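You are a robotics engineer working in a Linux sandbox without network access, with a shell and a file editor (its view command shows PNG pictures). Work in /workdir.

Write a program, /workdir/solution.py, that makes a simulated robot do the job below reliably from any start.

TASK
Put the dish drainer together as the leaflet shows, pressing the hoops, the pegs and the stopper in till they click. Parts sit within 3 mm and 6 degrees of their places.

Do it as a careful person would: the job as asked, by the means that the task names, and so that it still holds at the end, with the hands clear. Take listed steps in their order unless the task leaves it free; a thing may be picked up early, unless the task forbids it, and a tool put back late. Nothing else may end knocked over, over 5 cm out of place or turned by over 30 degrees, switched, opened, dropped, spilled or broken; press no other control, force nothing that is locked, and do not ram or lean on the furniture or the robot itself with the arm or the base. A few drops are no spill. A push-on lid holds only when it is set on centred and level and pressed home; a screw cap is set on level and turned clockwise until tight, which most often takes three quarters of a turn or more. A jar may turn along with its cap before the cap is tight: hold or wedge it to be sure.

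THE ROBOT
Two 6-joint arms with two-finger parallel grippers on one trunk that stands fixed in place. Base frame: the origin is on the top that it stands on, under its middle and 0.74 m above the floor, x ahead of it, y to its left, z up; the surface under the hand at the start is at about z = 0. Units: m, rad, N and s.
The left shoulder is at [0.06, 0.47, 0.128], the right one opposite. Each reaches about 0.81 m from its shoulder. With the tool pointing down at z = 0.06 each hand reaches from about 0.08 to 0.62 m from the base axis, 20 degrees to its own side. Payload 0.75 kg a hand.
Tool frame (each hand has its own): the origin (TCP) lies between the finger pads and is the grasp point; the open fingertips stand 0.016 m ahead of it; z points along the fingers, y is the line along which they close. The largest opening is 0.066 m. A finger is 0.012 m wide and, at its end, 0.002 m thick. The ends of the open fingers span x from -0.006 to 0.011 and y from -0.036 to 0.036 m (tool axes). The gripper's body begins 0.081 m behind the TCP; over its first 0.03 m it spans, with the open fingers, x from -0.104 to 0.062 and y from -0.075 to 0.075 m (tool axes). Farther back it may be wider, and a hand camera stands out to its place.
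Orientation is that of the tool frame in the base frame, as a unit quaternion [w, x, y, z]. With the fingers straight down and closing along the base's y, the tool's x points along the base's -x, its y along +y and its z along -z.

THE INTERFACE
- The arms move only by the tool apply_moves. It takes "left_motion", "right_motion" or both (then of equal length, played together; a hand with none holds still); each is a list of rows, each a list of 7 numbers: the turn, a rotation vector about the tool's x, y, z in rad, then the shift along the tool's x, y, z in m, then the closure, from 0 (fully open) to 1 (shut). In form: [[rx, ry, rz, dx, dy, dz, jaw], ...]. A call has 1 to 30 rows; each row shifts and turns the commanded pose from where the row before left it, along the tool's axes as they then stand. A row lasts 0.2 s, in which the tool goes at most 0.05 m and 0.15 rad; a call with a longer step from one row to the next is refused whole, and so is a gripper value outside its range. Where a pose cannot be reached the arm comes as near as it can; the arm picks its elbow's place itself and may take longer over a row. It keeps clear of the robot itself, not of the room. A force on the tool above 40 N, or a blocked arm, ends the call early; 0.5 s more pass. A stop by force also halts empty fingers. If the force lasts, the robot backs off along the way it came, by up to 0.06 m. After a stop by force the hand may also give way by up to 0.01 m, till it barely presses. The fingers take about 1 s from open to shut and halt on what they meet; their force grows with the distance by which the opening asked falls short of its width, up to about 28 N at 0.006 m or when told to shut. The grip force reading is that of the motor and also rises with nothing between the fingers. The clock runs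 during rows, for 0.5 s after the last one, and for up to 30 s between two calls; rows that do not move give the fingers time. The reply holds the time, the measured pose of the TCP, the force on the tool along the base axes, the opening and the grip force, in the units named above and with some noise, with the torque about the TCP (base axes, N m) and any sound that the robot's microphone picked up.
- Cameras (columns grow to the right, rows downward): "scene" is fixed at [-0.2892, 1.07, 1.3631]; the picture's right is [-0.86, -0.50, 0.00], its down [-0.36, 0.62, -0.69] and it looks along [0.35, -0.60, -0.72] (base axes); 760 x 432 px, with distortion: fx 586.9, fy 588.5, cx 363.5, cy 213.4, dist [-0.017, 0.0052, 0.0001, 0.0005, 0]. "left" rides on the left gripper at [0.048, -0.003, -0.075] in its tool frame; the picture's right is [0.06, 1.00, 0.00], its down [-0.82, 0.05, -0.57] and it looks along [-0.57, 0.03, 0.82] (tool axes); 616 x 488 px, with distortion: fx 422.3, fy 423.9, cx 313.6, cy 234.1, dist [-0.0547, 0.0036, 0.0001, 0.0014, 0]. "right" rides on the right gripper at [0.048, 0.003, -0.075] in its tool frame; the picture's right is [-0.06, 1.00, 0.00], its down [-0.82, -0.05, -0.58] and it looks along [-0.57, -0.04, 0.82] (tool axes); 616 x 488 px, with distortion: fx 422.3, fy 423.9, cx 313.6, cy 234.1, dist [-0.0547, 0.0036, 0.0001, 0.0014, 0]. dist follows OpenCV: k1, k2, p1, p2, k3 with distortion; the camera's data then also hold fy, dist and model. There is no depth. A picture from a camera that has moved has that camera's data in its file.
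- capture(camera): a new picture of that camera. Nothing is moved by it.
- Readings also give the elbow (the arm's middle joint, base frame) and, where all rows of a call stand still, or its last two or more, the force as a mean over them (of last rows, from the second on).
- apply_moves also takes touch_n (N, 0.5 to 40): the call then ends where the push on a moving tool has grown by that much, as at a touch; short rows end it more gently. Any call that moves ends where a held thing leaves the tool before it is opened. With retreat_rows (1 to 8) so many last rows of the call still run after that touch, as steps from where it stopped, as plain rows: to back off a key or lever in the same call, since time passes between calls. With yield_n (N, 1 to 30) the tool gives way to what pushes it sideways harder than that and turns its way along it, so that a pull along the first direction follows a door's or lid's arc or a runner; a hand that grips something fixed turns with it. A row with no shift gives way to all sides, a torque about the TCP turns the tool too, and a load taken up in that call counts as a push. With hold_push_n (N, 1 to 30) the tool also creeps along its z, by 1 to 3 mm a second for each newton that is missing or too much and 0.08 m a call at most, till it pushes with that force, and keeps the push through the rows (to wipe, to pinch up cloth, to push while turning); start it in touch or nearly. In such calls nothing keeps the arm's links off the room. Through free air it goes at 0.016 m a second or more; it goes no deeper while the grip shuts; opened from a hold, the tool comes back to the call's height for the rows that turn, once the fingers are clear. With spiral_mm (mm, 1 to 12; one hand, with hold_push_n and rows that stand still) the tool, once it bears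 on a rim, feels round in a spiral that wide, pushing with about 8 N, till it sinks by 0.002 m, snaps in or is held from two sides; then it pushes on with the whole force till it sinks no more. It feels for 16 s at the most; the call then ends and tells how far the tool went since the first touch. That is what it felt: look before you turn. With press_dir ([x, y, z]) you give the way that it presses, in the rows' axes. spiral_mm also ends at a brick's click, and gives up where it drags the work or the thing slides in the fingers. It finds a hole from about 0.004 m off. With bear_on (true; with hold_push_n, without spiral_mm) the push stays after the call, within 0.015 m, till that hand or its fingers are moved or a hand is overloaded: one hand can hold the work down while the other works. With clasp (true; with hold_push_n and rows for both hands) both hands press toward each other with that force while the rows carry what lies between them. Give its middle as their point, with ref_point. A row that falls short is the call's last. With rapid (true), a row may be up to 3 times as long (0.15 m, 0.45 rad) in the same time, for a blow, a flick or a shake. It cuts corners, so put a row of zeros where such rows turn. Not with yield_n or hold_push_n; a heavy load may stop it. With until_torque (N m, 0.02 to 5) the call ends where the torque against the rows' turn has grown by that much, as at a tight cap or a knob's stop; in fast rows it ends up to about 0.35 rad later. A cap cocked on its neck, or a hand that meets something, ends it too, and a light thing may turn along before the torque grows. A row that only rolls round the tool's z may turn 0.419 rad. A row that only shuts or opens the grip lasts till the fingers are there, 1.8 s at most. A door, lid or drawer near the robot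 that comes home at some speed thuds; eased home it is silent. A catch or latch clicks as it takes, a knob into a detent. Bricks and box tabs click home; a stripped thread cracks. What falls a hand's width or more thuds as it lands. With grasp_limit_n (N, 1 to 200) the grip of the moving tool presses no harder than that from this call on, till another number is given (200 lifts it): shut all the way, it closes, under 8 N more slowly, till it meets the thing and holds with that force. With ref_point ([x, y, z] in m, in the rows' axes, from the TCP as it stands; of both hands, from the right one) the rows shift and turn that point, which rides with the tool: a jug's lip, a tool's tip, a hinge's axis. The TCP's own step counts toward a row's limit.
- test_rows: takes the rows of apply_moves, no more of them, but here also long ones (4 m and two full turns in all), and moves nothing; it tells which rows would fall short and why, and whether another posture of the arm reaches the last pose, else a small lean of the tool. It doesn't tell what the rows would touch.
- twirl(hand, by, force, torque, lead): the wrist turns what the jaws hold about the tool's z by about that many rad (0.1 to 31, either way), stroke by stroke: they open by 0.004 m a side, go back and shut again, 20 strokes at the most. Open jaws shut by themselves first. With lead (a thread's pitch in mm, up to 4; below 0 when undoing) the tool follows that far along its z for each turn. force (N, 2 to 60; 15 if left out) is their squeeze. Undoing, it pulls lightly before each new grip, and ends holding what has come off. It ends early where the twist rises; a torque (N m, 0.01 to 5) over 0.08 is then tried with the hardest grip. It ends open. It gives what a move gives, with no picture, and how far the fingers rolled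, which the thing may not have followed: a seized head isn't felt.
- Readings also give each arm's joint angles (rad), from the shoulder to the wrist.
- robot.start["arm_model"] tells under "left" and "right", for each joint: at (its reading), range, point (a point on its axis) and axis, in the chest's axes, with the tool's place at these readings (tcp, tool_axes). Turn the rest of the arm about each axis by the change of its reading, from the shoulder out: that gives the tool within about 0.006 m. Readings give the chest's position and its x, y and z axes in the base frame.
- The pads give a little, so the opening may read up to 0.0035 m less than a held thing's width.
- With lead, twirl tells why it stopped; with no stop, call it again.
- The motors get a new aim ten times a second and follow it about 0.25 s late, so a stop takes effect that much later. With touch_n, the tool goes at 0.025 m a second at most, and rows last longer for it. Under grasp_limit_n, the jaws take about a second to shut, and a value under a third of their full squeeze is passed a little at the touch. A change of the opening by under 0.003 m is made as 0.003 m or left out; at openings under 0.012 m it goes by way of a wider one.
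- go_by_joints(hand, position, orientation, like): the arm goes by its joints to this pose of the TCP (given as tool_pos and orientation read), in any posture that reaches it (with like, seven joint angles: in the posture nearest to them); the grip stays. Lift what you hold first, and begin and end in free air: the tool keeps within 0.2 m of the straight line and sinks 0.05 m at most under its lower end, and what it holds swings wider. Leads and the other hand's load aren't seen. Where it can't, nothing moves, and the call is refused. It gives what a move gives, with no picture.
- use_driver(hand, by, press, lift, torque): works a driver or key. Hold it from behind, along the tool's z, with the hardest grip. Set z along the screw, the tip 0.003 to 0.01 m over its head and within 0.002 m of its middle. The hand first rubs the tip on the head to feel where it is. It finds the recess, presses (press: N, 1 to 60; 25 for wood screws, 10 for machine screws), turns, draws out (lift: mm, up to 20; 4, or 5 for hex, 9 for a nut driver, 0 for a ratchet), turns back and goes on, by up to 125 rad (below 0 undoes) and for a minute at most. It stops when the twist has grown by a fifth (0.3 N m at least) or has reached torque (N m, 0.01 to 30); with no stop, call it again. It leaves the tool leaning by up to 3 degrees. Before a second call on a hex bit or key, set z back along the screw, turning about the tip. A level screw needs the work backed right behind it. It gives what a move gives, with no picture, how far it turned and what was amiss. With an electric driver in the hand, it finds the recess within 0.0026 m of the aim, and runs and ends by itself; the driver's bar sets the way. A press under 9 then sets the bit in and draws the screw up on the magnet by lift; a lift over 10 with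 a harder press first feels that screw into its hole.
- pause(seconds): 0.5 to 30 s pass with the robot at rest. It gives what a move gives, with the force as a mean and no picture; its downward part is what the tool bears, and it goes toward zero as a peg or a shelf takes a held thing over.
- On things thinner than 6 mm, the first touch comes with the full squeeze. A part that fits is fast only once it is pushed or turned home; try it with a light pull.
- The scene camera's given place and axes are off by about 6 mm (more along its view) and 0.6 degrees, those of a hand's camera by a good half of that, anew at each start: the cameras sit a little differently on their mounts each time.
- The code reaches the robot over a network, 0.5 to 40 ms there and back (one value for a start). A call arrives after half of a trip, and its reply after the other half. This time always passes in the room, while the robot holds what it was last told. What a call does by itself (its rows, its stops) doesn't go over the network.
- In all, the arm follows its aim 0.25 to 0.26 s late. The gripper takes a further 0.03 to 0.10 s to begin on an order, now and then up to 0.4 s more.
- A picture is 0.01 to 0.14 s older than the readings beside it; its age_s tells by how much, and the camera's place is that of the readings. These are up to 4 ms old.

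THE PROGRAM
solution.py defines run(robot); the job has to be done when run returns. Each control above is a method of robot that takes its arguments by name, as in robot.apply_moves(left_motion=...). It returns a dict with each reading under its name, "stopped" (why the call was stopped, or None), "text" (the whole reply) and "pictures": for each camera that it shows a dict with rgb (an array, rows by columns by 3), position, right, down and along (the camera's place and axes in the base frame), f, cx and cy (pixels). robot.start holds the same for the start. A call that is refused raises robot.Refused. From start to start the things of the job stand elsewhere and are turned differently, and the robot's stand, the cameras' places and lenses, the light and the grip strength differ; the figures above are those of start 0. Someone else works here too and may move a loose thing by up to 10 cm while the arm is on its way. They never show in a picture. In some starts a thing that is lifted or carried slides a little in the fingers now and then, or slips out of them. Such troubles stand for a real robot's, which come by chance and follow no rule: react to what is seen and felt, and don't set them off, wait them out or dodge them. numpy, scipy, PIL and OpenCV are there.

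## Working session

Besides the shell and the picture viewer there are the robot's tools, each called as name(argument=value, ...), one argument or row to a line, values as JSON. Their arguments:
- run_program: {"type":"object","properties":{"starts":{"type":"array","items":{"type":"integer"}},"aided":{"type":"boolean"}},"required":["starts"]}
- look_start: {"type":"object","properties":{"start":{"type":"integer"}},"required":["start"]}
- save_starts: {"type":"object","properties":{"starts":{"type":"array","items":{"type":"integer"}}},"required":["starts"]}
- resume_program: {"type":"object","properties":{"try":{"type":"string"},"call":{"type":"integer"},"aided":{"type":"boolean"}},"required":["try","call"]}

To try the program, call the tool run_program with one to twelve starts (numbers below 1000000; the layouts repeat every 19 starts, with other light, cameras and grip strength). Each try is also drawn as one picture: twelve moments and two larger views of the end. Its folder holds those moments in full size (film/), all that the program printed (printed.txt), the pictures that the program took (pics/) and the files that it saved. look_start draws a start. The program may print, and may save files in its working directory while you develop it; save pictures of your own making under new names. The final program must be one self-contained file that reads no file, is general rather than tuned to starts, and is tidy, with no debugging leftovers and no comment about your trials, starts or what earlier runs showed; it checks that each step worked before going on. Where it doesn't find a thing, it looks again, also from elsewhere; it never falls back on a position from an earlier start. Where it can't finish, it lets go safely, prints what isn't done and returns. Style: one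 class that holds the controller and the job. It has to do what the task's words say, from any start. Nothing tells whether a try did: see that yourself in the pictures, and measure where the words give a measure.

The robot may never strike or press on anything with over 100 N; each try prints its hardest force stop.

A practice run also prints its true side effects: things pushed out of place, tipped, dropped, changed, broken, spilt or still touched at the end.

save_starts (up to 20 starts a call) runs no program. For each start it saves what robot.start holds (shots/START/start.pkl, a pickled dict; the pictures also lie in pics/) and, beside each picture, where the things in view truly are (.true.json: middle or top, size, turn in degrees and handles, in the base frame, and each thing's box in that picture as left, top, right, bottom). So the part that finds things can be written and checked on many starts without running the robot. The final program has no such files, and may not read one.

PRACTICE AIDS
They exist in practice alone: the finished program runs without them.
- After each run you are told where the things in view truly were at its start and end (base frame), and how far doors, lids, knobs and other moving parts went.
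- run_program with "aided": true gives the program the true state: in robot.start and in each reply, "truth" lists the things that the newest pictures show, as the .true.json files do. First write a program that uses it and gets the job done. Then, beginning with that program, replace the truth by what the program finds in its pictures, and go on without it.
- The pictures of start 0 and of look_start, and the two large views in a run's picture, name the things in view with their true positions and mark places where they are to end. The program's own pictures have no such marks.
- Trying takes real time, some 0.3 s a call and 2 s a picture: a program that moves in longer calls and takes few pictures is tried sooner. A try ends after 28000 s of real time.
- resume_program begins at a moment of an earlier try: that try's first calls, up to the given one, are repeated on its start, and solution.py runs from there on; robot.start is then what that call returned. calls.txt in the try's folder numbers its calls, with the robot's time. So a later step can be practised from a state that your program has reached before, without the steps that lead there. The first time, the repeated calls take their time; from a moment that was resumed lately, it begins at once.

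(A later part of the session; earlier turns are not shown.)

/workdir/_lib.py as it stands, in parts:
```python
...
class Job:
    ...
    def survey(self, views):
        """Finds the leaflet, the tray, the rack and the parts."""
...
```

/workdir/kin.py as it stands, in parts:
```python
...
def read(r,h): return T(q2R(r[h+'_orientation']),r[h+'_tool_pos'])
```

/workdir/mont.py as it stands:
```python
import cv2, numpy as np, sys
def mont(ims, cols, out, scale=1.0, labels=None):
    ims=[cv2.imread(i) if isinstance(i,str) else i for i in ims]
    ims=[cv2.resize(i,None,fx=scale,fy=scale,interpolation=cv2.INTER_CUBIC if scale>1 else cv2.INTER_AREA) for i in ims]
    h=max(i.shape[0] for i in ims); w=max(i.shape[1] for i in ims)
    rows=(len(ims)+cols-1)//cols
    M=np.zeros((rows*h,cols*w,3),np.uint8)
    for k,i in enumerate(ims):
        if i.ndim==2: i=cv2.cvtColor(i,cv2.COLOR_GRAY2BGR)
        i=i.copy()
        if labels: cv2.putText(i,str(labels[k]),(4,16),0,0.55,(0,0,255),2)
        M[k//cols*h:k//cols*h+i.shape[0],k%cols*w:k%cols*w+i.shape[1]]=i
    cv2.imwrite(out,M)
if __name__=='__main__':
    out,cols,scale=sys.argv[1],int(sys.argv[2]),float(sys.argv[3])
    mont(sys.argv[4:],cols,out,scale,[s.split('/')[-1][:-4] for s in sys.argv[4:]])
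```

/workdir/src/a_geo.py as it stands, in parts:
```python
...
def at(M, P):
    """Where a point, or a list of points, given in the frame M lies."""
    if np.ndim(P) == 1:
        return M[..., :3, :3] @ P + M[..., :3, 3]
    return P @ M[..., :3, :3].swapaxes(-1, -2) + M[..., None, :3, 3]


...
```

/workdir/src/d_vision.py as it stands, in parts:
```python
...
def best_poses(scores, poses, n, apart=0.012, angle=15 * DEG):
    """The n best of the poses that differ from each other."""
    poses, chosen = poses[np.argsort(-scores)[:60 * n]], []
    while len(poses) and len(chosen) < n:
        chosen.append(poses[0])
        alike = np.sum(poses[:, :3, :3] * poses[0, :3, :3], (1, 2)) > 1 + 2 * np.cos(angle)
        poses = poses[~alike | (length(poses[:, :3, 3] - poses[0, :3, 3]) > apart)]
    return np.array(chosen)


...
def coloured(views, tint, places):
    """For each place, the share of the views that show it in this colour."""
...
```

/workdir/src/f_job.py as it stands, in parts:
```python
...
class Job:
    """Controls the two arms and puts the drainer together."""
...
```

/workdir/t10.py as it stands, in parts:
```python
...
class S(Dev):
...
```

```bash
cd /workdir; cat src/g_find.py src/h_hands.py
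```

```text
    # -------------------------------------------------------------- finding things

    def scan(self, arm, middle, reach, times):
        """Pictures from above, till most of a stretch of the table has shown in a few of them."""
        spots = grid(middle * (1, 1, 0) + mm(0, 0, 50), reach, 0.02)
        views, shown = [], np.zeros(len(spots))
        while len(views) < 3 * times and np.mean(shown >= times) < 0.88:
            need = 0.4 ** shown
            targets = spots[self.random.choice(len(spots), 3000, p=need / need.sum())]
            Q = self.viewpoints(arm, targets, self.surroundings(arm), (0.26, 0.38), (0, 35 * DEG),
                                100, 0.03)
            if not len(Q):
                break
            sees = np.array([in_picture(arm.view, project(moved_view(arm.view, cam), spots), 15)
                             & (length(spots - cam[:3, 3]) < 0.48)
                             for cam in tool_at(arm.root, Q) @ arm.mount])
            best = np.argmax(sees @ need / need.sum() - 0.15 * joint_distance(Q, arm.q))
            self.travel(arm, Q[best])
            views.append(self.look(arm))
            shown += sees[best]
        return views

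    def free_arm_at(self, place):
        """The empty hand that is best placed to look at a place; the other makes way."""
        arm = self.left if place[1] > 0 else self.right
        arm = arm.other if arm.held else arm
        self.park(arm.other)
        self.open_up(arm)
        return arm

    def add_part(self, kind, M):
        part = Record(kind=kind, pose=M, seat=None, in_hand=None, width=0.0, setting=0.0)
        self.parts.append(part)
        self.note("found", kind.name, M[:3, 3] / MM, M[:3, 2])
        return part

    def claim(self, part):
        """Gives a part to the free seat that it already stands in, if there is one."""
        body = part.kind.balls[:, :3]
        for seat in self.seats:
            if seat.kind is part.kind and not seat.part and (not seat.host or seat.host.part):
                seated = at(self.seat_pose(seat) @ part.kind.turns, body)
                if length(seated - at(part.pose, body)).max(1).min() < (6 if seat.clicks else 3) * MM:
                    seat.part, seat.home, part.seat = part, not seat.clicks, seat

    def lacking(self, kind):
        """How many parts of a kind are not known to be anywhere."""
        return [seat.kind for seat in self.seats].count(kind) - [part.kind for part in self.parts].count(kind)

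    def loose(self, kind):
        return [part for part in self.parts if part.kind is kind and part.seat is None]

    def find_board(self, name, views):
        """Finds the tray or the rack, the way round that leaves most parts in their stands."""
        found = search(views, FORMS[name], about(2, np.arange(0, 180, 5) * DEG),
                       grid(MIDDLES[name], 0.13, 0.008), 8, FLAT, most=140)
        self.note("board", name, found.hits, found.share)
        if found.hits > 80 and found.share > 0.5:
            ways = found.pose @ pose(about(2, np.array([0, np.pi])))
            self.fixtures[name] = FORMS[name], max(ways, key=lambda M: len(self.standing(views, name, M)))

    def follow_fixture(self, name, views):
        """Takes note if the views show that the base, the tray or the rack has moved."""
        (form, M), around = self.fixtures[name], self.surroundings(without=[name])
        found = fit(views, form, M, FLAT, around)
        self.note("fixture", name, found.shown, round(found.share, 2), gap(found.pose, M) * UNITS)
        if found.shown > 200 and found.share < 0.5:
            found = search(views, form, about(2, yaw_of(M) + np.arange(-40, 41, 4) * DEG),
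                           grid(M[:3, 3], 0.12, 0.008), 8, FLAT, around, most=140)
        if found.hits > 200 and found.share > 0.6 and differ(found.pose, M, 2 * MM, 0.7 * DEG):
            moved = upright(*found.pose[:2, 3], M[2, 3], yaw_of(found.pose))
            self.note("MOVED", name, gap(moved, M) * UNITS)
            self.fixtures[name] = form, moved
            for part in self.parts:
                if name == "base" and part.seat:
                    part.pose = moved @ inv(M) @ part.pose

    def standing(self, views, name, M):
        """The parts that the views show in their stands on a board at pose M."""
        fits = [(kind, fit(views, kind.form, M @ stand, stiffness(2 * MM, 2 * DEG),
                           gather([(FORMS[name], M)]), (4, 3, 2, 2))) for kind, stand in STANDS[name]]
        return [(kind, found.pose) for kind, found in fits
                if believable(views, kind, found, gather([]), 40, 0.7)]

    def hunt_for(self, kind, views, middle, reach, share, seeds=np.zeros((0, 4, 4))):
        """The pose of a part that is not yet known and lies anyhow within reach, or None."""
        known = solid_hulls(gather((part.kind.form, part.pose) for part in self.parts))
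        views, around = [covered(view, known, 2) for view in views], self.surroundings()
        poses = rough_poses(views, kind, middle, reach, around, self.random, int(2e4 + 3e6 * reach ** 2))
        found = hunt(views, kind, np.concatenate([seeds, poses]), around, self.random)
        self.note("hunt", kind.name, found.hits, round(found.share, 2), found.pose[:3, 3] / MM)
        return found.pose if believable(views, kind, found, around, 60, share) else None

    def find_parts(self, views, middle, reach):
        """Looks in the views for the parts that are lacking, and again from nearer by at those
        that are not in their stands."""
        for name in STANDS.keys() & self.fixtures.keys():
            for kind, M in self.standing(views, name, self.fixtures[name][1]):
                if self.lacking(kind) and all(length(part.pose[:2, 3] - M[:2, 3]) > 0.015 for part in self.parts):
                    self.add_part(kind, M)
        likely = []
        for kind in KINDS:
            while self.lacking(kind):
                M = self.hunt_for(kind, views, middle, reach, 0.58)
                if M is None:
                    break
                likely.append(self.add_part(kind, M))
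        for part in likely:
            place = part.pose[:3, 3]
            near = self.observe(self.free_arm_at(place), part, 3, slant=(5 * DEG, 55 * DEG))
            self.parts.remove(part)
            M = self.hunt_for(part.kind, near + views, place, 0.03, 0.7, part.pose[None])
            if M is not None:
                self.claim(self.add_part(part.kind, M))

    def survey(self, views):
        """Finds the leaflet, the tray, the rack and the parts."""
        found = search(views, LEAFLET, about(2, np.arange(-12, 13, 2) * DEG),
                       grid((0.53, 0.04, 0), (0.1, 0.12, 0), 0.006), 6, FLAT, most=120)
        self.note("leaflet", found.hits, found.share, found.pose[:3, 3])
        self.fixtures["leaflet"] = LEAFLET, found.pose
        for arm, name in ((self.left, "rack"), (self.right, "tray")):
            views = []
            for _ in range(3):
                if name not in self.fixtures:
                    views += self.scan(arm, MIDDLES[name], (0.2, 0.16, 0), 3)
                    self.find_board(name, views)
            if name in self.fixtures:
                for kind, M in self.standing(views, name, self.fixtures[name][1]):
                    if self.lacking(kind):
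                        self.add_part(kind, M)
            self.park(arm)
        del self.fixtures["unseen"]
        self.find_parts(views, MIDDLES["tray"], 0.23)

    def take_stock(self, place):
        """Looks over the table round a place and brings what is known of it up to date."""
        place = np.clip(place, mm(140, -480, 0), mm(520, 520, 0))
        self.fixtures["unseen"] = shape(box(mm(-150, -150, 0), mm(150, 150, 110))), shift(place)
        try:
            arm = self.free_arm_at(place)
            views = self.scan(arm, place, 0.14, 4)
        finally:
            del self.fixtures["unseen"]
        if not views:
            return
        for name in FORMS.keys() & self.fixtures.keys():
            self.follow_fixture(name, views)
        for part in list(self.parts):
            if part is not arm.other.held and length(part.pose[:2, 3] - place[:2]) < 0.22:
                found = fit(views, part.kind.form, part.pose, stiffness(3 * MM, 3 * DEG),
                            self.surroundings(arm, [part]))
                self.note("stock", part.kind.name, found.shown, round(found.share, 2), gap(found.pose, part.pose) * UNITS)
                if found.shown > 50 and part.seat and (found.share < 0.6 or differ(found.pose, part.pose, 2.5 * MM, 4 * DEG)):
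                    part.seat.done = False
                elif found.shown > 50 and found.share < 0.66:
                    self.parts.remove(part)
                elif found.hits > 80 and not part.seat:
                    part.pose = found.pose
        self.find_parts(views, place, 0.18)

    def seek(self, kind):
        """Looks all over the table, if need be, till no part of this kind is lacking."""
        first = MIDDLES["rack" if kind in (LOW_HOOP, TALL_HOOP) else "tray"]
        for place in sorted([*MIDDLES.values(), *CORNERS], key=lambda place: length(place - first)):
            if self.lacking(kind) and kind not in self.not_found:
                self.take_stock(place)
        if self.lacking(kind):
            self.not_found.add(kind)

    def anchor(self, view, form, M, around, prior, least):
        """Places a view's camera by what it shows of a thing that is known to be at pose M,
        and notes if it plainly is not there."""
        found = fit([view], form, M, prior, around, (5, 3, 2, 2))
        self.note("anchor", found.hits, round(found.share, 2), gap(found.pose, M) * UNITS)
        view.astray = found.shown > 2 * least and found.share < 0.42
        if found.hits > least and found.share > 0.52:
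            view.cam = M @ inv(found.pose) @ view.cam

    def anchored_look(self, arm):
        view = self.look(arm)
        self.anchor(view, BASE, self.base, self.surroundings(arm, ["base"]),
                    stiffness(1.5 * MM, 0.4 * DEG), 60)
        return view

    def observe(self, arm, part, count, keep_off=None, slant=(25 * DEG, 78 * DEG)):
        """Anchored views from the places that tell most about where a part's feet are."""
        around, views = self.surroundings(arm, [part]), []
        feet = at(part.pose, part.kind.feet)
        levers = np.array([np.c_[np.eye(3), np.cross(foot - part.pose[:3, 3], np.eye(3))]
                           for foot in feet]) * np.array([1, 1, 0.5])[:, None]
        known, floor = stiffness(3 * MM, 3 * DEG), np.linalg.inv(stiffness(0.2 * MM, 0.1 * DEG))
        obstacles = self.surroundings(arm)
        if keep_off is not None:
            obstacles.balls = np.vstack([obstacles.balls, keep_off])
        target = (feet.mean(0) + part.pose[:3, 3]) / 2
        Q = self.viewpoints(arm, target, obstacles, (0.15, 0.3), slant, 70, 0.018)
        tells = []
        for cam in tool_at(arm.root, Q) @ arm.mount if len(Q) else ():
            view = moved_view(arm.view, cam)
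            J = expect(view, part.kind.form, samples(view, part.kind.form, part.pose, around),
                       part.pose)[2]
            tells.append(np.linalg.inv(np.linalg.inv(J.T @ J + 1e-3 * known) + floor))
        tried = np.zeros(len(Q))
        for _ in range(min(count + 3, len(Q))):
            spread = np.einsum("fij,njk,fik->n", levers, np.linalg.inv(known + tells), levers)
            best = np.argmin(np.log(spread) + 0.8 * joint_distance(Q, arm.q) + tried)
            tried[best] = np.inf
            try:
                self.travel(arm, Q[best], insist=False)
            except Setback:
                if arm.stopped:
                    raise
                continue
            views.append(self.anchored_look(arm))
            known = known + tells[best]
            if len(views) == count:
                break
        return views

    def refit(self, part, views, arm, spread=(3 * MM, 3 * DEG)):
        """Fits a part's pose to the views of an arm, and tells whether the part was made out.
        It may have slid or turned on what it lies on, or between the pads that hold it."""
        form, around, prior = part.kind.form, self.surroundings(arm, [part]), stiffness(*spread)
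        holder = next((each for each in self.arms if each.held is part), None)
        found = fit(views, form, part.pose, prior, around, (10, 7, 5, 3, 2, 2))
        self.note("refit", part.kind.name, found.hits, round(found.share, 2), gap(found.pose, part.pose) * UNITS)
        if found.share < 0.7 and part.seat is None and views:
            plane = turn_onto(EZ, holder.tool[:3, 1] if holder else EZ)
            turns = rot(np.outer(np.arange(-48, 49, 6) * DEG, plane[:, 2])) @ part.pose[:3, :3]
            places = part.pose[:3, 3] + grid(np.zeros(3), 0.042 if holder else 0.03, 0.002) @ plane.T
            other = search(views, form, turns, places, 3, prior, around)
            self.note("  search", other.hits, round(other.share, 2), gap(other.pose, part.pose) * UNITS)
            if other.share > 0.72 and other.hits > 20 and other.merit > 1.3 * found.merit:
                found = other
        if found.hits < 8 or found.share < 0.55:
            return False
        part.pose = found.pose
        if holder:
            part.in_hand = inv(holder.tool) @ part.pose
        return True

    # -------------------------------------------------------------- choosing grips

    def holding_costs(self, arm, part, held, openings, rise):
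        """For rows of tool poses at a part, what it costs the arm to come to each, to be there
        and to `rise` from there."""
        around = self.surroundings(without=[part])
        Q = solve_joints(arm.root, np.array([held, held @ shift(-0.02 * EZ), shift(rise * EZ) @ held,
                                             held @ shift(-STAND_OFF * EZ)]))
        room = np.where(np.abs(Q - Q[0]).max((0, 3)) < 0.9, joint_room(Q).min(0), -1)
        costs = np.where(room > 0.02, 0.6 * np.exp(-np.abs(room) / 0.12), np.inf)
        costs += 0.05 * np.abs(Q[0, ..., 3])
        gaps = np.full(costs.shape, 1.0)
        for postures in Q:
            t, g = np.nonzero(np.isfinite(costs) & (gaps > 0.5 * MM))
            if len(t):
                gaps[t, g] = np.minimum(gaps[t, g], self.clearance(arm, postures[t, g], around,
                                                                   openings[g]))
        return np.where(gaps > 0.5 * MM, costs + 0.6 * np.exp(-np.abs(gaps) / 0.005), np.inf)

    def seat_pose(self, seat):
        return (seat.host.part.pose if seat.host else self.base) @ seat.place

    def setting_costs(self, arm, part, seat, tools, openings):
        held = (self.seat_pose(seat) @ part.kind.turns)[:, None] @ tools
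        costs = self.holding_costs(arm, part, held, openings, seat.depth + HOVER)
        return costs + 0.5 * (np.arccos(-tools[:, 2, 2].clip(-1, 1)) / (45 * DEG)) ** 2

    def prospects(self, part, seat):
        """For each hand and grip, what it costs to get the part seated from there."""
        kind = part.kind
        costs = direct = {arm.hand: kind.setting + self.setting_costs(
            arm, part, seat, kind.tools, kind.openings).min(0) for arm in self.arms}
        passing = np.array([passing_costs(kind, *grip).min(0) for grip in zip(kind.tools, kind.widths)])
        for _ in range(2):
            costs = {arm.hand: np.minimum(direct[arm.hand], (passing + costs[arm.other.hand]).min(1))
                     for arm in self.arms}
        return costs

    def best_pick(self, parts, prospects):
        """The cheapest way to take up one of these parts: the part, an arm, a turn and a grip."""
        options = []
        for part, arm in itertools.product(parts, self.arms):
            kind = part.kind
            held = (part.pose @ kind.turns)[:, None] @ kind.tools
            costs = (self.holding_costs(arm, part, held, kind.openings, LIFT)
                     + kind.costs + prospects[arm.hand])
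            options.append((costs.min(), part, arm, *np.unravel_index(costs.argmin(), costs.shape)))
        cost, *choice = min(options, key=lambda option: option[0])
        if np.isinf(cost):
            raise DeadEnd(f"no hand can take the {parts[0].kind.name} and seat it")
        self.note("pick", choice[0].kind.name, choice[1].hand, round(cost, 2), self.tell(choice[0].kind, choice[3]))
        return choice

    def meeting(self, giver, tool, opening, n=800):
        """A posture in which the giver offers its part to the other hand's grip `tool`."""
        part, taker = giver.held, giver.other
        own = inv(part.in_hand)
        across = unit(own[:3, 2] - tool[:3, 2]) * np.sign(-giver.root[1, 3])
        up = -unit(own[:3, 2] + tool[:3, 2] + 1e-3 * np.cross(across, (0.6, 0.64, 0.48)))
        R = (rot(self.random.normal(0, 0.3, (n, 3))) @ about(1, self.random.normal(-0.3, 0.8, n))
             @ np.array([np.cross(across, up), across, up]))
        M = pose(R, self.random.uniform((0.2, -0.1, 0.18), (0.4, 0.1, 0.32), (n, 3)))
        back = shift(np.outer((0, -STAND_OFF), EZ))[:, None]
        give, take = solve_joints(giver.root, M @ own @ back), solve_joints(taker.root, M @ tool @ back)
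        room = np.minimum(joint_room(give), joint_room(take)).min(0)
        costs = np.exp(-room / 0.2) + joint_distance(give[0], giver.q) + 2 * M[:, 2, 3]
        costs += 0.1 * (np.abs(give[0, :, 3]) + np.abs(take[0, :, 3]))
        around = self.surroundings(without=[part])
        for i in np.argsort(np.where(room > 0.05, costs, np.inf))[:min(40, np.sum(room > 0.05))]:
            links = [ball_gaps(link_balls(a.root, A[0, i]), self.balls_of(b, B[0, i], opening)).min()
                     for a, A, b, B in ((giver, give, taker, take), (taker, take, giver, give))]
            if min(*links, *self.clearance(giver, give[:, i], around, load=self.load_of(giver)),
                   *self.clearance(taker, take[:, i], around, OPEN)) > 0.018:
                return give[0, i]
        return None

    # -------------------------------------------------------------- taking and passing parts

    def missed(self, part, how):
        """The setback for a part that was not met; unless it is held, it has to be found anew."""
        if part in (self.left.held, self.right.held):
            return Setback(f"the {part.kind.name} {how}")
        self.parts.remove(part)
        return Setback(f"the {part.kind.name} {how}", part.pose[:3, 3])

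    def take(self, arm, part, grip):
        """Comes to a part, looks at it once more and closes the fingers on it."""
        kind, giver = part.kind, arm.other if arm.other.held is part else None
        tool, width, opening = kind.tools[grip], kind.widths[grip], kind.openings[grip]
        before = solve_joints(arm.root, part.pose @ tool @ shift(-STAND_OFF * EZ))
        wide = np.linspace(OPEN, opening, 4)
        gaps = self.clearance(arm, np.tile(before, (4, 1)), self.surroundings(arm), wide)
        self.set_jaws(arm, wide[np.argmax(gaps >= min(0.008, gaps.max()))])
        self.travel(arm, before, insist=giver is None)
        expected = part.pose
        if not self.refit(part, [self.look(arm)], arm, (2 * MM, 2 * DEG)):
            raise self.missed(part, "is not where it was")
        if differ(part.pose, expected, 4 * MM, 8 * DEG):
            raise Setback(f"the {kind.name} has moved")
        self.set_jaws(arm, opening)
        goal = part.pose @ tool
        for back, pace in ((0.03, 0.01), (0.012, 0.006), (0, 0.004)):
            self.line(arm, goal @ shift(-back * EZ), pace)
        self.trim(arm, goal, mm(0, 0, 8)[None], goal[:3, :3].T / mm(1.2, 1.2, 1.2)[:, None], 4)
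        self.note("at grip", gap(arm.tool, goal) * UNITS)
        self.set_jaws(arm, 0)
        self.note("shut", arm.opening, width, self.reply[arm.hand + "_finger_force"], gap(arm.tool, goal) * UNITS)
        if not max(width - 6 * MM, 0.3 * MM) < arm.opening < width + 3 * MM:
            self.draw_back(arm, max(width, arm.opening))
            raise self.missed(part, "is not in the fingers")
        if giver:
            giver.held = None
        arm.held, part.in_hand, part.setting = part, inv(arm.tool) @ part.pose, kind.setting[grip]
        part.width = width
        if giver:
            self.draw_back(giver, giver.opening)

    def draw_back(self, arm, width):
        """Opens the fingers a little wider than `width` and draws them back along their line."""
        arm.held = None
        self.set_jaws(arm, width + JAW_ROOM + 2 * MM)
        self.line(arm, arm.tool @ shift(-STAND_OFF * EZ), 0.008, all_the_way=False)

    def pick(self, part, arm, turn, grip):
        self.park(arm.other)
        part.pose = part.pose @ part.kind.turns[turn]
        self.take(arm, part, grip)
        self.lift(arm, LIFT)

    def put_down(self, arm):
        """Lays the held part down where there is room, lets go, and sees how it has come to lie."""
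        part, spots = arm.held, self.random.uniform(mm(150, -480, 0), mm(520, 480, 0), (4000, 3))
        self.park(arm.other)
        poses = resting(part.kind, spots, self.surroundings(without=[part]), self.random)
        body = placed(poses, part.kind.balls)
        room = np.minimum(solid_gaps(self.surroundings(without=[part, "robot", "tray", "rack"]), body),
                          solid_gaps(STAND, body + mm(0, 0, 30, 0))).min(1)
        poses, room = poses[room > 0.01], room[room > 0.01]
        tools = poses @ inv(part.in_hand)
        costs = self.holding_costs(arm, part, tools[:, None], np.array([min(part.width + JAW_ROOM, OPEN)]), LIFT)
        costs = costs[:, 0] + 30 * (poses[:, 2, 3] - room) + 2 * length(poses[:, :3, 3] - arm.tool[:3, 3])
        if np.isinf(costs.min(initial=np.inf)):
            raise Setback(f"there is no room to put the {part.kind.name} down")
        self.travel(arm, solve_joints(arm.root, shift(0.025 * EZ) @ tools[costs.argmin()]))
        self.line(arm, tools[costs.argmin()], 0.004)
        self.parts.remove(part)
        self.draw_back(arm, part.width)
        self.take_stock(part.pose[:3, 3])

    def offer(self, giver, costs):
        """Holds the part out for the cheapest of these turns and grips of the other hand."""
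        part, kind = giver.held, giver.held.kind
        for index in np.argsort(costs, axis=None)[:30]:
            turn, grip = np.unravel_index(index, costs.shape)
            if np.isinf(costs[turn, grip]):
                break
            posture = self.meeting(giver, kind.turns[turn] @ kind.tools[grip], kind.openings[grip])
            if posture is not None:
                self.note("pass", giver.other.hand, round(costs[turn, grip], 2), self.tell(kind, grip))
                part.in_hand = part.in_hand @ kind.turns[turn]
                self.travel(giver, posture)
                return grip
        raise DeadEnd(f"the {kind.name} cannot be passed on")

    def measure_held(self, arm, count, keep_off=None, host=None):
        """Has the other hand's camera measure how the part sits in the fingers, against the
        `host` that is to take it, if any. Tells whether it sits about as was thought."""
        part, expected = arm.held, arm.held.pose
        self.open_up(arm.other)
        views = self.observe(arm.other, part, count, keep_off)
        if views and all(view.astray for view in views):
            raise Setback("the base is not where it was", self.base[:3, 3])
        if host:
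            self.refit(host, views, arm.other, (1.5 * MM, 0.7 * DEG))
            for view in views:
                self.anchor(view, host.kind.form, host.pose, self.surroundings(arm.other, [host]),
                            stiffness(0.5 * MM, 0.1 * DEG), 25)
        if not self.refit(part, views, arm.other):
            raise Setback(f"the {part.kind.name} does not show in the fingers")
        return not differ(part.pose, expected, 6 * MM, 10 * DEG)

    def bring(self, arm, seat, prospects):
        """Brings the held part over its seat, by way of the other hand if that is better."""
        part, kind = arm.held, arm.held.kind
        for _ in range(6):
            tool = inv(part.in_hand)
            setting = part.setting + self.setting_costs(
                arm, part, seat, tool[None], np.array([min(part.width + JAW_ROOM, OPEN)]))[:, 0]
            passing = passing_costs(kind, tool, part.width) + prospects[arm.other.hand]
            if np.isfinite(setting.min()) and setting.min() <= passing.min():
                part.in_hand = part.in_hand @ inv(kind.turns[setting.argmin()])
                self.travel(arm, solve_joints(arm.root, self.tool_over(arm, seat, seat.depth + HOVER)))
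                return arm
            grip = self.offer(arm, passing)
            if self.measure_held(arm, 2):
                arm = arm.other
                self.take(arm, part, grip)
        raise Setback(f"no grip on the {kind.name} reaches its seat")

    def tool_over(self, arm, seat, height):
        """The tool's pose that has the held part `height` over its seat."""
        return self.seat_pose(seat) @ shift(height * EZ) @ inv(arm.held.in_hand)
```

```bash
cd /workdir; cat src/i_seat.py src/z_dev.py; cat dev/rec.py; cat t10.py; cat show.sh; ls dev runs
```

```text
    # -------------------------------------------------------------- seating parts

    def push_of(self, arm):
        return self.reply[arm.hand + "_wrist_force"][2]

    def height_over(self, seat, part):
        """How high the part's feet are over their places."""
        return at(inv(self.seat_pose(seat)) @ part.pose, part.kind.feet.mean(0))[2] - part.kind.feet[0, 2]

    def line_up(self, arm, M, points, within):
        """Hovers so that the shoulder alone will lower the points to where pose M has them."""
        swing = jacobian(arm.root, arm.q, at(M, points.mean(0)))[:3, 1]
        swing /= swing[2]
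        hover = shift(5 * MM * swing) @ M
        self.line(arm, hover, 0.003)
        shear = np.eye(3) - np.outer(swing - EZ, EZ)
        self.trim(arm, hover, points, shear / np.array([[within], [within], [3 * MM]]), 12)

    def dip(self, arm, point, level):
        """Lowers a point of the tool by the shoulder alone, and tells whether it got down to
        `level` without meeting anything."""
        spot = at(arm.tool, point)
        start, lever = arm.q[1], -jacobian(arm.root, arm.q, spot)[2, 1]
        for beyond in mm(-4, 0, 3, 6, 9):
            q = np.where(SHOULDER_LIFT, start + (spot[2] - level + beyond) / lever, arm.q)
            self.follow(arm, np.linspace(arm.q, q, 4)[2:] if beyond < 0 else [q], 0)
            self.note("dip", (at(arm.tool, point)[2] - level) / MM, self.push_of(arm), self.tell_feet(arm))
            if at(arm.tool, point)[2] < level:
                return True
            if self.push_of(arm) > TOUCH + 3:
                break
        return False

    def press(self, arm, seat, point, most, lowest):
        """Presses a point of the tool down, harder and harder till a click or up to the force
        `most`, while the other joints hold their angles. Tells whether that force was reached."""
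        start, lags = arm.q, self.lags(arm, arm.q)
        give = -COMPLIANCE * jacobian(arm.root, start, at(arm.tool, point))[2]
        rest = start - arm.offsets - np.where(SHOULDER_LIFT, lags[0], lags.mean(0))
        for step in range(1, 26):
            rest -= 0.5 * (arm.q - start) * (1 - SHOULDER_LIFT)
            aim = rest + give * np.where(SHOULDER_LIFT, 2.2 * step, max(self.push_of(arm) - 2, 0))
            clicked = seat.home
            try:
                self.send(arm, [aim, aim])
            except Setback:
                firm, arm.stopped = True, False
                break
            force = self.reply[arm.hand + "_wrist_force"]
            self.note("press", (at(arm.tool, point)[2] - lowest) / MM, np.array(force), (arm.q - start) * 1e3, arm.opening / MM, self.tell_feet(arm))
            firm = force[2] > most or length(force) > 35
            if clicked or firm or at(arm.tool, point)[2] < lowest:
                break
        self.relax(arm)
        return firm

    def lower_into(self, arm, seat):
        """Lets the held part down into its seat, and tells whether it got to the bottom."""
        part, self.pressed, seat.home = arm.held, seat, False
        feet = at(part.in_hand, part.kind.feet)
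        foot, bottom = feet.mean(0), at(self.seat_pose(seat), part.kind.feet.mean(0))[2]
        self.line_up(arm, self.tool_over(arm, seat, seat.depth), feet, seat.play)
        if not self.dip(arm, foot, bottom + seat.depth - 3.5 * MM):
            return False
        for height in np.arange(self.height_over(seat, part) - 8 * MM, -7 * MM, -8 * MM):
            self.line(arm, self.tool_over(arm, seat, max(height, 1 * MM)), 0.003, learning=0.2)
            self.note("sink", self.push_of(arm), self.tell_feet(arm))
            if self.push_of(arm) > TOUCH + 3:
                break
        if self.height_over(seat, part) > 9 * MM:
            return False
        self.press(arm, seat, foot, 21 if seat.clicks else TOUCH, bottom - 1.5 * MM)
        if not seat.clicks:
            seat.home = self.height_over(seat, part) < 2.5 * MM
        return seat.home or seat.clicks and self.height_over(seat, part) < 5 * MM

    def insert(self, arm, seat):
        """Measures the held part over its seat, puts it in and lets go."""
        part = arm.held
        for attempt in range(5):
            M = self.tool_over(arm, seat, 0)
            ways = solve_joints(arm.root, np.array([M, M @ shift(-STAND_OFF * EZ)]))
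            if not self.measure_held(arm, 3, self.balls_of(arm, ways).reshape(-1, 4),
                                     seat.host and seat.host.part):
                raise Setback(f"the {part.kind.name} has shifted in the fingers")
            if self.lower_into(arm, seat):
                seat.part, part.seat = part, seat
                part.pose = self.seat_pose(seat) @ shift(np.clip(self.height_over(seat, part), 0, 1) * EZ)
                return self.draw_back(arm, part.width)
            self.note("blocked", attempt)
            self.lift(arm, seat.depth + HOVER - self.height_over(seat, part))
        raise Setback(f"the {part.kind.name} does not go into its seat", part.pose[:3, 3])

    def press_home(self, seat):
        """Presses on a part with the tips of the shut fingers till it clicks. One that stays
        silent under several firm presses was home already."""
        part, self.pressed = seat.part, seat
        for top in at(part.pose, np.tile(part.kind.tops, (3, 1)))[:4]:
            tools = shift(top) @ FINGERTIPS
            tilts = np.arccos(-tools[:, 2, 2].clip(-1, 1))
            costs = np.array([self.holding_costs(arm, part, tools[None], 0 * tilts, HOVER)[0]
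                              + 0.5 * joint_distance(solve_joints(arm.root, tools), arm.q)
                              for arm in self.arms]) + (tilts / (35 * DEG)) ** 2
            if np.isinf(costs.min()):
                continue
            side, best = np.unravel_index(costs.argmin(), costs.shape)
            arm, M = self.arms[side], tools[best]
            tip = at(inv(M), top)
            self.note("fingertips", arm.hand, tilts[best] / DEG, top)
            self.set_jaws(arm, 0)
            self.travel(arm, solve_joints(arm.root, shift(0.016 * EZ) @ M))
            self.line_up(arm, M, tip[None], 1 * MM)
            seat.presses += self.press(arm, seat, tip, 32, top[2] - 7 * MM)
            self.lift(arm, 0.03)
            if seat.home or seat.presses > 3:
                seat.home = True
                return
        raise Setback(f"the {part.kind.name} does not click")

    def sits(self, seat, arm, views):
        """Whether the views show the seat's part in its place, or None if they do not show it."""
        part = seat.part
        if seat.host:
            self.refit(seat.host.part, views, arm, (1 * MM, 0.5 * DEG))
        part.pose = self.seat_pose(seat)
        if not self.refit(part, views, arm, (1.5 * MM, 2 * DEG)):
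            return None
        self.note("check", gap(part.pose, self.seat_pose(seat)) * UNITS)
        return not differ(part.pose, self.seat_pose(seat), (2.7 if seat.home else 6) * MM, 5 * DEG)

    def check(self, seat, watcher):
        """Makes sure by eye that a part sits in its place. One that is not even near it counts
        as loose again."""
        part = seat.part
        verdict = watcher and self.sits(seat, watcher, [self.anchored_look(watcher)])
        if not verdict:
            arm = self.free_arm_at(part.pose[:3, 3])
            verdict = self.sits(seat, arm, self.observe(arm, part, 3))
        if verdict:
            if seat.home and seat.clicks:
                part.pose = self.seat_pose(seat)
            return
        seat.home = False
        if verdict is None or not seat.clicks or differ(part.pose, self.seat_pose(seat), 8 * MM, 6 * DEG):
            seat.part = part.seat = None
            raise self.missed(part, "does not sit in its place")

    # -------------------------------------------------------------- the job as a whole

    def fetch(self, seat):
        """Brings a part over the seat and gives the arm that holds it."""
        for arm in self.arms:
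            if arm.held:
                return self.bring(arm, seat, self.prospects(arm.held, seat))
        free = self.loose(seat.kind)
        if not free:
            raise DeadEnd(f"no {seat.kind.name} is to be seen")
        prospects = self.prospects(free[0], seat)
        part, arm, turn, grip = self.best_pick(free, prospects)
        self.pick(part, arm, turn, grip)
        return self.bring(arm, seat, prospects)

    def fill(self, seat):
        """Gets a part into the seat and home, and makes sure of it."""
        for arm in self.arms:
            if arm.held and (arm.held.kind is not seat.kind or seat.part or seat.setbacks % 5 == 4):
                self.put_down(arm)
        self.seek(seat.kind)
        watcher = None
        if not seat.part:
            arm = self.fetch(seat)
            self.insert(arm, seat)
            watcher = arm.other
        self.check(seat, watcher)
        if not seat.home:
            self.press_home(seat)
            self.check(seat, watcher)
        if not seat.home:
            raise Setback(f"the {seat.kind.name} is not right down")
        seat.done, self.pressed = True, None

    def recover(self, place):
        """Gets the arms and what is known of the table in order after a setback."""
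        for arm in self.arms:
            if arm.stopped:
                self.relax(arm)
            if arm.held and arm.opening < max(arm.held.width - 6 * MM, 0.3 * MM):
                self.note("lost", arm.held.kind.name, arm.held.pose[:3, 3])
                place = arm.held.pose[:3, 3]
                self.parts.remove(arm.held)
                self.draw_back(arm, arm.held.width)
            elif arm.stopped:
                self.lift(arm, 0.03)
            if arm.stopped or arm.aim is None:
                self.regain_aim(arm)
                arm.stopped = False
        if place is not None and "unseen" not in self.fixtures:
            self.take_stock(place)

    def attempt(self, work, *arguments, tries=3):
        """Does a piece of work, again after a setback, and tells whether it got done."""
        place = None
        for _ in range(tries):
            try:
                self.recover(place)
                work(*arguments)
                return True
            except Setback as setback:
                self.note("SETBACK", setback)
                place = setback.place
        return False

    def next_seat(self):
        """The first seat in the leaflet's order that can be worked on."""
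        return next((seat for seat in self.seats if not seat.done and not seat.blocked
                     and seat.setbacks < 12 and (not seat.host or seat.host.done)), None)

    def work_on(self, seat):
        """Fills a seat; one that is out of reach waits till another part has been cleared away."""
        self.now = seat
        self.note("=====", seat.kind.name, self.seats.index(seat))
        try:
            self.fill(seat)
        except DeadEnd as setback:
            self.note("DEAD END", setback)
            seat.blocked = True
        except Setback:
            seat.setbacks += 1
            raise
        else:
            for other in self.seats:
                other.blocked = False

    def assemble(self):
        while self.next_seat():
            seat = self.next_seat()
            if not self.attempt(self.work_on, seat, tries=6):
                seat.setbacks += 1

    def leave(self):
        for arm in self.arms:
            if arm.held:
                self.put_down(arm)
        for arm in self.arms:
            self.park(arm)

    def run(self):
        if self.attempt(lambda: self.survey(self.calibrate())):
            self.assemble()
            self.attempt(self.take_stock, self.base[:3, 3])
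            self.assemble()
        self.attempt(self.leave)
        undone = [seat.kind.name for seat in self.seats if not seat.done]
        print("Not in place: " + ", ".join(undone) if undone else "The drainer is put together.")
    def tell(self, kind, grip):
        T = kind.tools[grip]
        return "w%.0f at %s tilt %.0f" % (kind.widths[grip] / MM, T[:3, 3] / MM, np.arccos(-T[2, 2]) / DEG)

    def tell_feet(self, arm):
        if not arm.held or not getattr(self, "now", None):
            return ""
        foot = shift(arm.held.kind.feet.mean(0))
        return gap(inv(self.seat_pose(self.now)) @ arm.held.pose @ foot, foot) * UNITS

    def note(self, *what):
        pass

import pickle, time, traceback
np.set_printoptions(precision=2, suppress=True, linewidth=200)
class Rec:
    def __init__(s, robot):
        s.robot=robot; s.start=robot.start; s.Refused=robot.Refused; s.log=[]; s.n=0
    def __getattr__(s, name):
        def call(**kw):
            r=getattr(s.robot,name)(**kw); s.n+=1
            d={k:v for k,v in r.items() if k not in('pictures','text')}
            if name=='capture': d['pictures']={c:{k:v for k,v in p.items() if k!='rgb'} for c,p in r['pictures'].items()}
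            s.log.append((name,None,d)); return r
        return call
def extra(r): return [l for l in r['text'].split('\n') if l and not l.startswith(('t:','left','right','chest'))]
class Dev(Job):
    def __init__(s, robot):
        s.views=[]; s.live=[]; s.tag=''; s.moves=[]; s.t0=time.time(); super().__init__(robot)
    def look(s, arm):
        v=super().look(arm); s.views.append(dict(n=s.robot.n,hand=arm.hand,cam=v.cam,mount=arm.mount,opening=arm.opening,tag=s.tag,tools=[a.tool for a in s.arms],openings=[a.opening for a in s.arms],base=s.fixtures.get('base',(0,None))[1],parts=[(p.kind.name,p.pose) for p in s.parts],held=[a.held and (a.held.kind.name,a.held.pose) for a in s.arms],qs=[a.q for a in s.arms],anchored=v.cam)); v.entry=s.views[-1]; return v
    def anchor(s,view,*a):
        r=super().anchor(view,*a); view.entry['anchored']=view.cam; return r
    def send(s, arm, aims, **o):
        q0=arm.q
        try: super().send(arm,aims,**o)
        finally:
            s.moves.append((s.robot.n,arm.hand,q0-arm.offsets,arm.q-arm.offsets,arm.aim,np.array(aims),s.tag))
            x=[l for l in extra(s.reply) if not l.startswith('stops so')]
            if x: s.note('   #',x)
    def note(s,*w):
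        if w[0]=='calibrate':
            x=w[3]; k=3+18*(w[1]=='right')
            if w[2]>=9: s.note("cal",w[1],w[2],'off',x[k:k+6]/DEG,'mount',x[k+6:k+9]/MM,x[k+9:k+12]/DEG,'root',x[k+12:k+15]/MM,'base',x[:2]/MM,round(x[2]/DEG,2),'rms %.2f'%w[4][36:].std(),'%.0fs'%(time.time()-s.t0))
        else:
            print(s.robot.n,'%.0fs'%(time.time()-s.t0),*w,file=open('notes.txt','a'))
            if w[0] in('SETBACK','DEAD END','lost','MOVED'): print(s.robot.n,str(w[1])[:60])
    def dump(s):
        print('MB',__import__('resource').getrusage(0).ru_maxrss//1024,'cpu',int(time.process_time()),'calls',s.robot.n)
        pickle.dump(dict(start=s.robot.start,log=s.robot.log,views=s.views,fixtures={k:m for k,(f,m) in s.fixtures.items()},moves=s.moves,base=s.fixtures.get('base',(0,None))[1],cal={a.hand:(a.offsets,a.mount,a.given_mount,a.root) for a in s.arms}),open('log.pkl','wb'))
def run(robot):
    job=Dev(Rec(robot))
    try: exp(job)
    except Exception: traceback.print_exc(file=__import__('sys').stdout)
    finally: job.dump()
from mock import *
import resource
exec(open('dev/rec.py').read())
class S(Dev):
    def note(s,*w):
        if w[0] in('leaflet','board','hunt'): s.out.append(' '.join('%.2f'%x if isinstance(x,float) else str(x.round() if hasattr(x,'round') and w[0]=='hunt' else x) for x in w))
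    def park(s,a): pass
    def open_up(s,a): pass
    def observe(s,*a,**k): return []
for run in sys.argv[1:]:
    txt=open('runs/'+run+'/printed.txt').read().split('\n'); n0=int([l for l in txt if 'leaflet' in l][0].split()[0]); n1=int([l for l in txt if 'board tray' in l][0].split()[0])
    L=load('runs/'+run,lambda d:d['n']<=n1); V=L['V']; recal(L)
    job=S(Rec(MockRobot(3))); job.fixtures['base']=BASE,L['base']; job.out=[]
    G=[[v for v in V if v.n<=n0][::2],[v for v in V if v.n>n0 and v.hand=='left'],[v for v in V if v.n>n0 and v.hand=='right']]
    job.scan=lambda arm,*a: list(G[1+(arm.hand=='right')])
    t=time.process_time(); job.survey(G[0]); print(run,'%.0fs'%(time.process_time()-t),resource.getrusage(0).ru_maxrss//1024,'lacking',[k.name for k in KINDS if job.lacking(k)],'\n  ',' | '.join(job.out),flush=True)
#!/bin/bash
# show.sh run pattern-to-drop
grep -v "${2:-found\|step \|anchor\|trim\|sink}" runs/$1/notes.txt | sed -E 's/([0-9]\.[0-9]{2})[0-9]+/\1/g; s/^([0-9]+) [0-9]+s /\1 /; s/  +/ /g' | cut -c1-${3:-150}
dev:
e1.py
e2.py
e3.py
e4.py
e5.py
e6.py
rec.py

runs:
002_start0
003_start6
004_start0
004_start6
005_start0
005_start1
006_start0
006_start1
006_start2
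007_start0
007_start1
008_start0
008_start1
008_start11
008_start2
008_start3
008_start6
009_start0
009_start11
009_start2
009_start20
009_start3
009_start4
009_start5
009_start6
009_start7
009_start8
```

```bash
cd /workdir; cat mock.py off.py; cat > t11.py <<'EOF'
import tracemalloc,functools
src=open('t10.py').read()
head,tail=src.split('for run in sys.argv')
exec(head)
import mock
G=mock.__dict__
def watch(name):
    f=G[name]
    def g(*a,**k):
        c0,_=tracemalloc.get_traced_memory(); tracemalloc.reset_peak()
        r=f(*a,**k); c,p=tracemalloc.get_traced_memory(); print(name,'base %.0f peak +%.0f'%(c0/1e6,(p-c0)/1e6),resource.getrusage(0).ru_maxrss//1024,flush=True); return r
    return g
for n in('search','rough_poses','hunt'):
    w=watch(n); Job.survey.__globals__[n]=w
tracemalloc.start()
exec('for run in sys.argv'+tail)
EOF
python3 t11.py 009_start20
```

```text
from off import *
class MockRobot:
    Refused=RuntimeError
    def __init__(s,k):
        s.start=pickle.load(open(f'shots/{k}/start.pkl','rb')); s.M={h:read_tool(s.start,h) for h in HANDS}; s.o={h:OPEN for h in HANDS}; s.n=0; s.rows=0
    def reply(s):
        r=dict(stopped=None,text='',t=0); s.n+=1
        for h in HANDS:
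            r[h+'_tool_pos']=s.M[h][:3,3]; r[h+'_orientation']=np.roll(Rotation.from_matrix(s.M[h][:3,:3]).as_quat(),1); r[h+'_opening']=s.o[h]; r[h+'_joint angles']=[0]*7; r[h+'_finger_force']=0; r[h+'_wrist_force']=[0,0,0]
        return r
    def go_by_joints(s,hand,position,orientation,like=None):
        s.M[hand]=pose(Rotation.from_quat(np.roll(orientation,-1)).as_matrix(),position); return s.reply()
    def apply_moves(s,left_motion=(),right_motion=(),**kw):
        for h,rows in zip(HANDS,(left_motion,right_motion)):
            for r in rows:
                assert length(np.array(r[:3]))<=.15 and length(np.array(r[3:6]))<=.05
                s.M[h]=s.M[h]@pose(rot(r[:3]),r[3:6]); s.o[h]=OPEN*(1-r[6]); s.rows+=1
        return s.reply()
    def capture(s,camera):
        p=dict(s.start['pictures'][camera]); C=s.M[camera]@inv(read_tool(s.start,camera))@camera_pose(p)
        p.update(position=C[:3,3],right=C[:3,0],down=C[:3,1],along=C[:3,2]); s.n+=1; return dict(pictures={camera:p})
import build,pickle,time,json,sys,glob
from mont import mont
open('/workdir/_lib.py','w').write(build.lib()); exec(compile(build.lib(),'/workdir/_lib.py','exec'))
np.set_printoptions(precision=2,suppress=True,linewidth=200)
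def cover_fingers(v,mount,opening,m):
    v.free=np.ones_like(v.free); v.free=covered(v,finger_hulls(v.cam@inv(mount),opening),m).free
def draw(view,things,z=1.5,around=None,crop=None,mask=True,col=(0,255,0),gamma=1):
    src=view.rgb[:,:,::-1]
    if gamma!=1: src=(255*(src/255.)**gamma).astype(np.uint8)
    im=cv2.resize(src,None,fx=z,fy=z,interpolation=cv2.INTER_CUBIC)
    for form,M in things:
        k=samples(view,form,M,around); P,out,_=edges_from(form,at(inv(M),view.cam[:3,3])); _,uv,n=edge_pixels(view,form,k,M,P[k],out[k])
        for u,m in zip(uv,n):
            t=np.array([-m[1],m[0]])*1.0; a=((u-t+0.5)*z-0.5)*16; b=((u+t+0.5)*z-0.5)*16
            cv2.line(im,tuple(a.astype(int).tolist()),tuple(b.astype(int).tolist()),col,1,cv2.LINE_AA,4)
    if mask:
        cs,_=cv2.findContours(cv2.resize((~view.free).astype(np.uint8),im.shape[1::-1],interpolation=cv2.INTER_NEAREST),cv2.RETR_LIST,cv2.CHAIN_APPROX_SIMPLE); cv2.drawContours(im,cs,-1,(255,0,255),1)
    if crop is not None:
        x,y,w,h=[int(c*z) for c in crop]; x=max(0,min(x,im.shape[1]-w)); y=max(0,min(y,im.shape[0]-h)); im=im[y:y+h,x:x+w]
    return im
def load(path,keep=lambda d:True):
    L=pickle.load(open(path+'/log.pkl','rb')); V=[]; F=[f for f in sorted(glob.glob(path+'/pics/*.png'),key=lambda f:int(f.split('/')[-1].split('_')[0])) if '/000_' not in f]
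    for d,f in zip(L['views'],F):
        if not keep(d): continue
        name,kw,r=L['log'][d['n']-1]; p=r['pictures'][d['hand']]
        if 'rgb' not in p: p=dict(p,rgb=cv2.imread(f)[:,:,::-1].copy())
        v=make_view(p,d['cam']); cover_fingers(v,d['mount'],d['opening'],4)
        v.given=camera_pose(p); v.truth=r.get('truth'); v.__dict__.update({k:x for k,x in d.items() if k!='cam'}); V.append(v)
    L['V']=V; return L
def recal(L,dz=0):
    for v in L['V']:
        off,mount,gm,root=L['cal'][v.hand]; v.q=solve_joints(SHOULDER[v.hand],v.given@inv(gm)); v.cam=shift(EZ*dz)@tool_at(root,v.q+off)@mount; v.mount=mount; cover_fingers(v,mount,v.opening,4)
search base 176 peak +64 371
search base 176 peak +80 387
search base 176 peak +80 387
rough_poses base 178 peak +51 387
hunt base 224 peak +1243 1543
rough_poses base 178 peak +51 1543
hunt base 224 peak +1253 1554
rough_poses base 178 peak +81 1554
hunt base 223 peak +656 1554
rough_poses base 178 peak +81 1554
hunt base 212 peak +1280 1571
rough_poses base 178 peak +7 1571
hunt base 184 peak +965 1571
rough_poses base 178 peak +7 1571
hunt base 184 peak +986 1571
rough_poses base 178 peak +10 1571
hunt base 184 peak +998 1571
009_start20 72s 1571 lacking ['low hoop'] 
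   leaflet 124 0.98 [0.5  0.01 0.  ] | board rack 531 0.69 | board tray 345 0.66 | hunt holder 651 0.95 [ 443. -319.   57.] | hunt holder 578 0.93 [ 467. -408.   57.] | hunt stopper 276 1.00 [ 310. -305.   21.] | hunt low hoop 146 0.41 [ 481. -124.   51.] | hunt holder 621 0.94 [ 443. -319.   57.] | hunt holder 578 0.93 [ 467. -408.   57.] | hunt stopper 280 0.99 [ 310. -305.   21.]
```

```bash
cd /workdir; python3 - <<'EOF'
p='src/d_vision.py'; s=open(p).read()
s=s.replace("chosen.append(poses[0])","chosen.append(poses[0].copy())")
open(p,'w').write(s)
EOF
cat > t12.py <<'EOF'
src=open('t10.py').read()
head,tail=src.split('for run in sys.argv')
exec(head)
f=believable
def believable(views,kind,found,around,hits,share):
    r=f(views,kind,found,around,hits,share)
    body = at(found.pose, (kind.patch + kind.patch.mean(0)) / 2)
    if hits==40 and found.share>0.4: print('  ',kind.name,found.hits,'%.2f col %.2f'%(found.share,coloured(views,kind.tint,body).mean()),r)
    return r
Job.survey.__globals__['believable']=believable
S.find_parts=lambda *a:None
exec('for run in sys.argv'+tail)
EOF
python3 t12.py 009_start20; python3 t10.py 009_start20
```

```text
   low hoop 176 0.92 col 0.39 False
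   low hoop 248 0.86 col 0.50 False
   low hoop 280 0.81 col 0.69 True
   low hoop 315 0.84 col 0.92 True
   tall hoop 502 0.88 col 0.92 True
   low hoop 192 0.44 col 0.00 False
   tall hoop 516 0.87 col 0.92 True
   tall hoop 488 0.88 col 0.91 True
   tall hoop 487 0.88 col 0.91 True
   low hoop 194 0.45 col 0.00 False
   tall hoop 515 0.87 col 0.92 True
   tall hoop 502 0.88 col 0.92 True
   low hoop 314 0.83 col 0.92 True
   low hoop 282 0.82 col 0.69 True
   low hoop 248 0.86 col 0.50 False
   low hoop 176 0.92 col 0.39 False
   low hoop 176 0.92 col 0.39 False
   low hoop 248 0.86 col 0.50 False
   low hoop 280 0.81 col 0.69 True
   low hoop 315 0.84 col 0.92 True
   tall hoop 502 0.88 col 0.92 True
   low hoop 192 0.44 col 0.00 False
   tall hoop 516 0.87 col 0.92 True
   tall hoop 488 0.88 col 0.91 True
   peg 188 0.90 col 0.90 True
   peg 271 0.93 col 0.92 True
   peg 277 0.98 col 0.92 True
   peg 260 0.98 col 0.92 True
   divider 205 0.95 col 0.87 True
   divider 250 0.98 col 0.78 True
   peg 188 0.90 col 0.90 True
   peg 271 0.93 col 0.92 True
   peg 277 0.98 col 0.92 True
   peg 260 0.98 col 0.92 True
   divider 205 0.95 col 0.87 True
   divider 250 0.98 col 0.78 True
009_start20 9s 352 lacking ['holder', 'stopper', 'low hoop'] 
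   leaflet 124 0.98 [0.5  0.01 0.  ] | board rack 531 0.69 | board tray 345 0.66
009_start20 52s 440 lacking ['low hoop'] 
   leaflet 124 0.98 [0.5  0.01 0.  ] | board rack 531 0.69 | board tray 345 0.66 | hunt holder 651 0.95 [ 443. -319.   57.] | hunt holder 578 0.93 [ 467. -408.   57.] | hunt stopper 276 1.00 [ 310. -305.   21.] | hunt low hoop 146 0.41 [ 481. -124.   51.] | hunt holder 621 0.94 [ 443. -319.   57.] | hunt holder 578 0.93 [ 467. -408.   57.] | hunt stopper 280 0.99 [ 310. -305.   21.]
```

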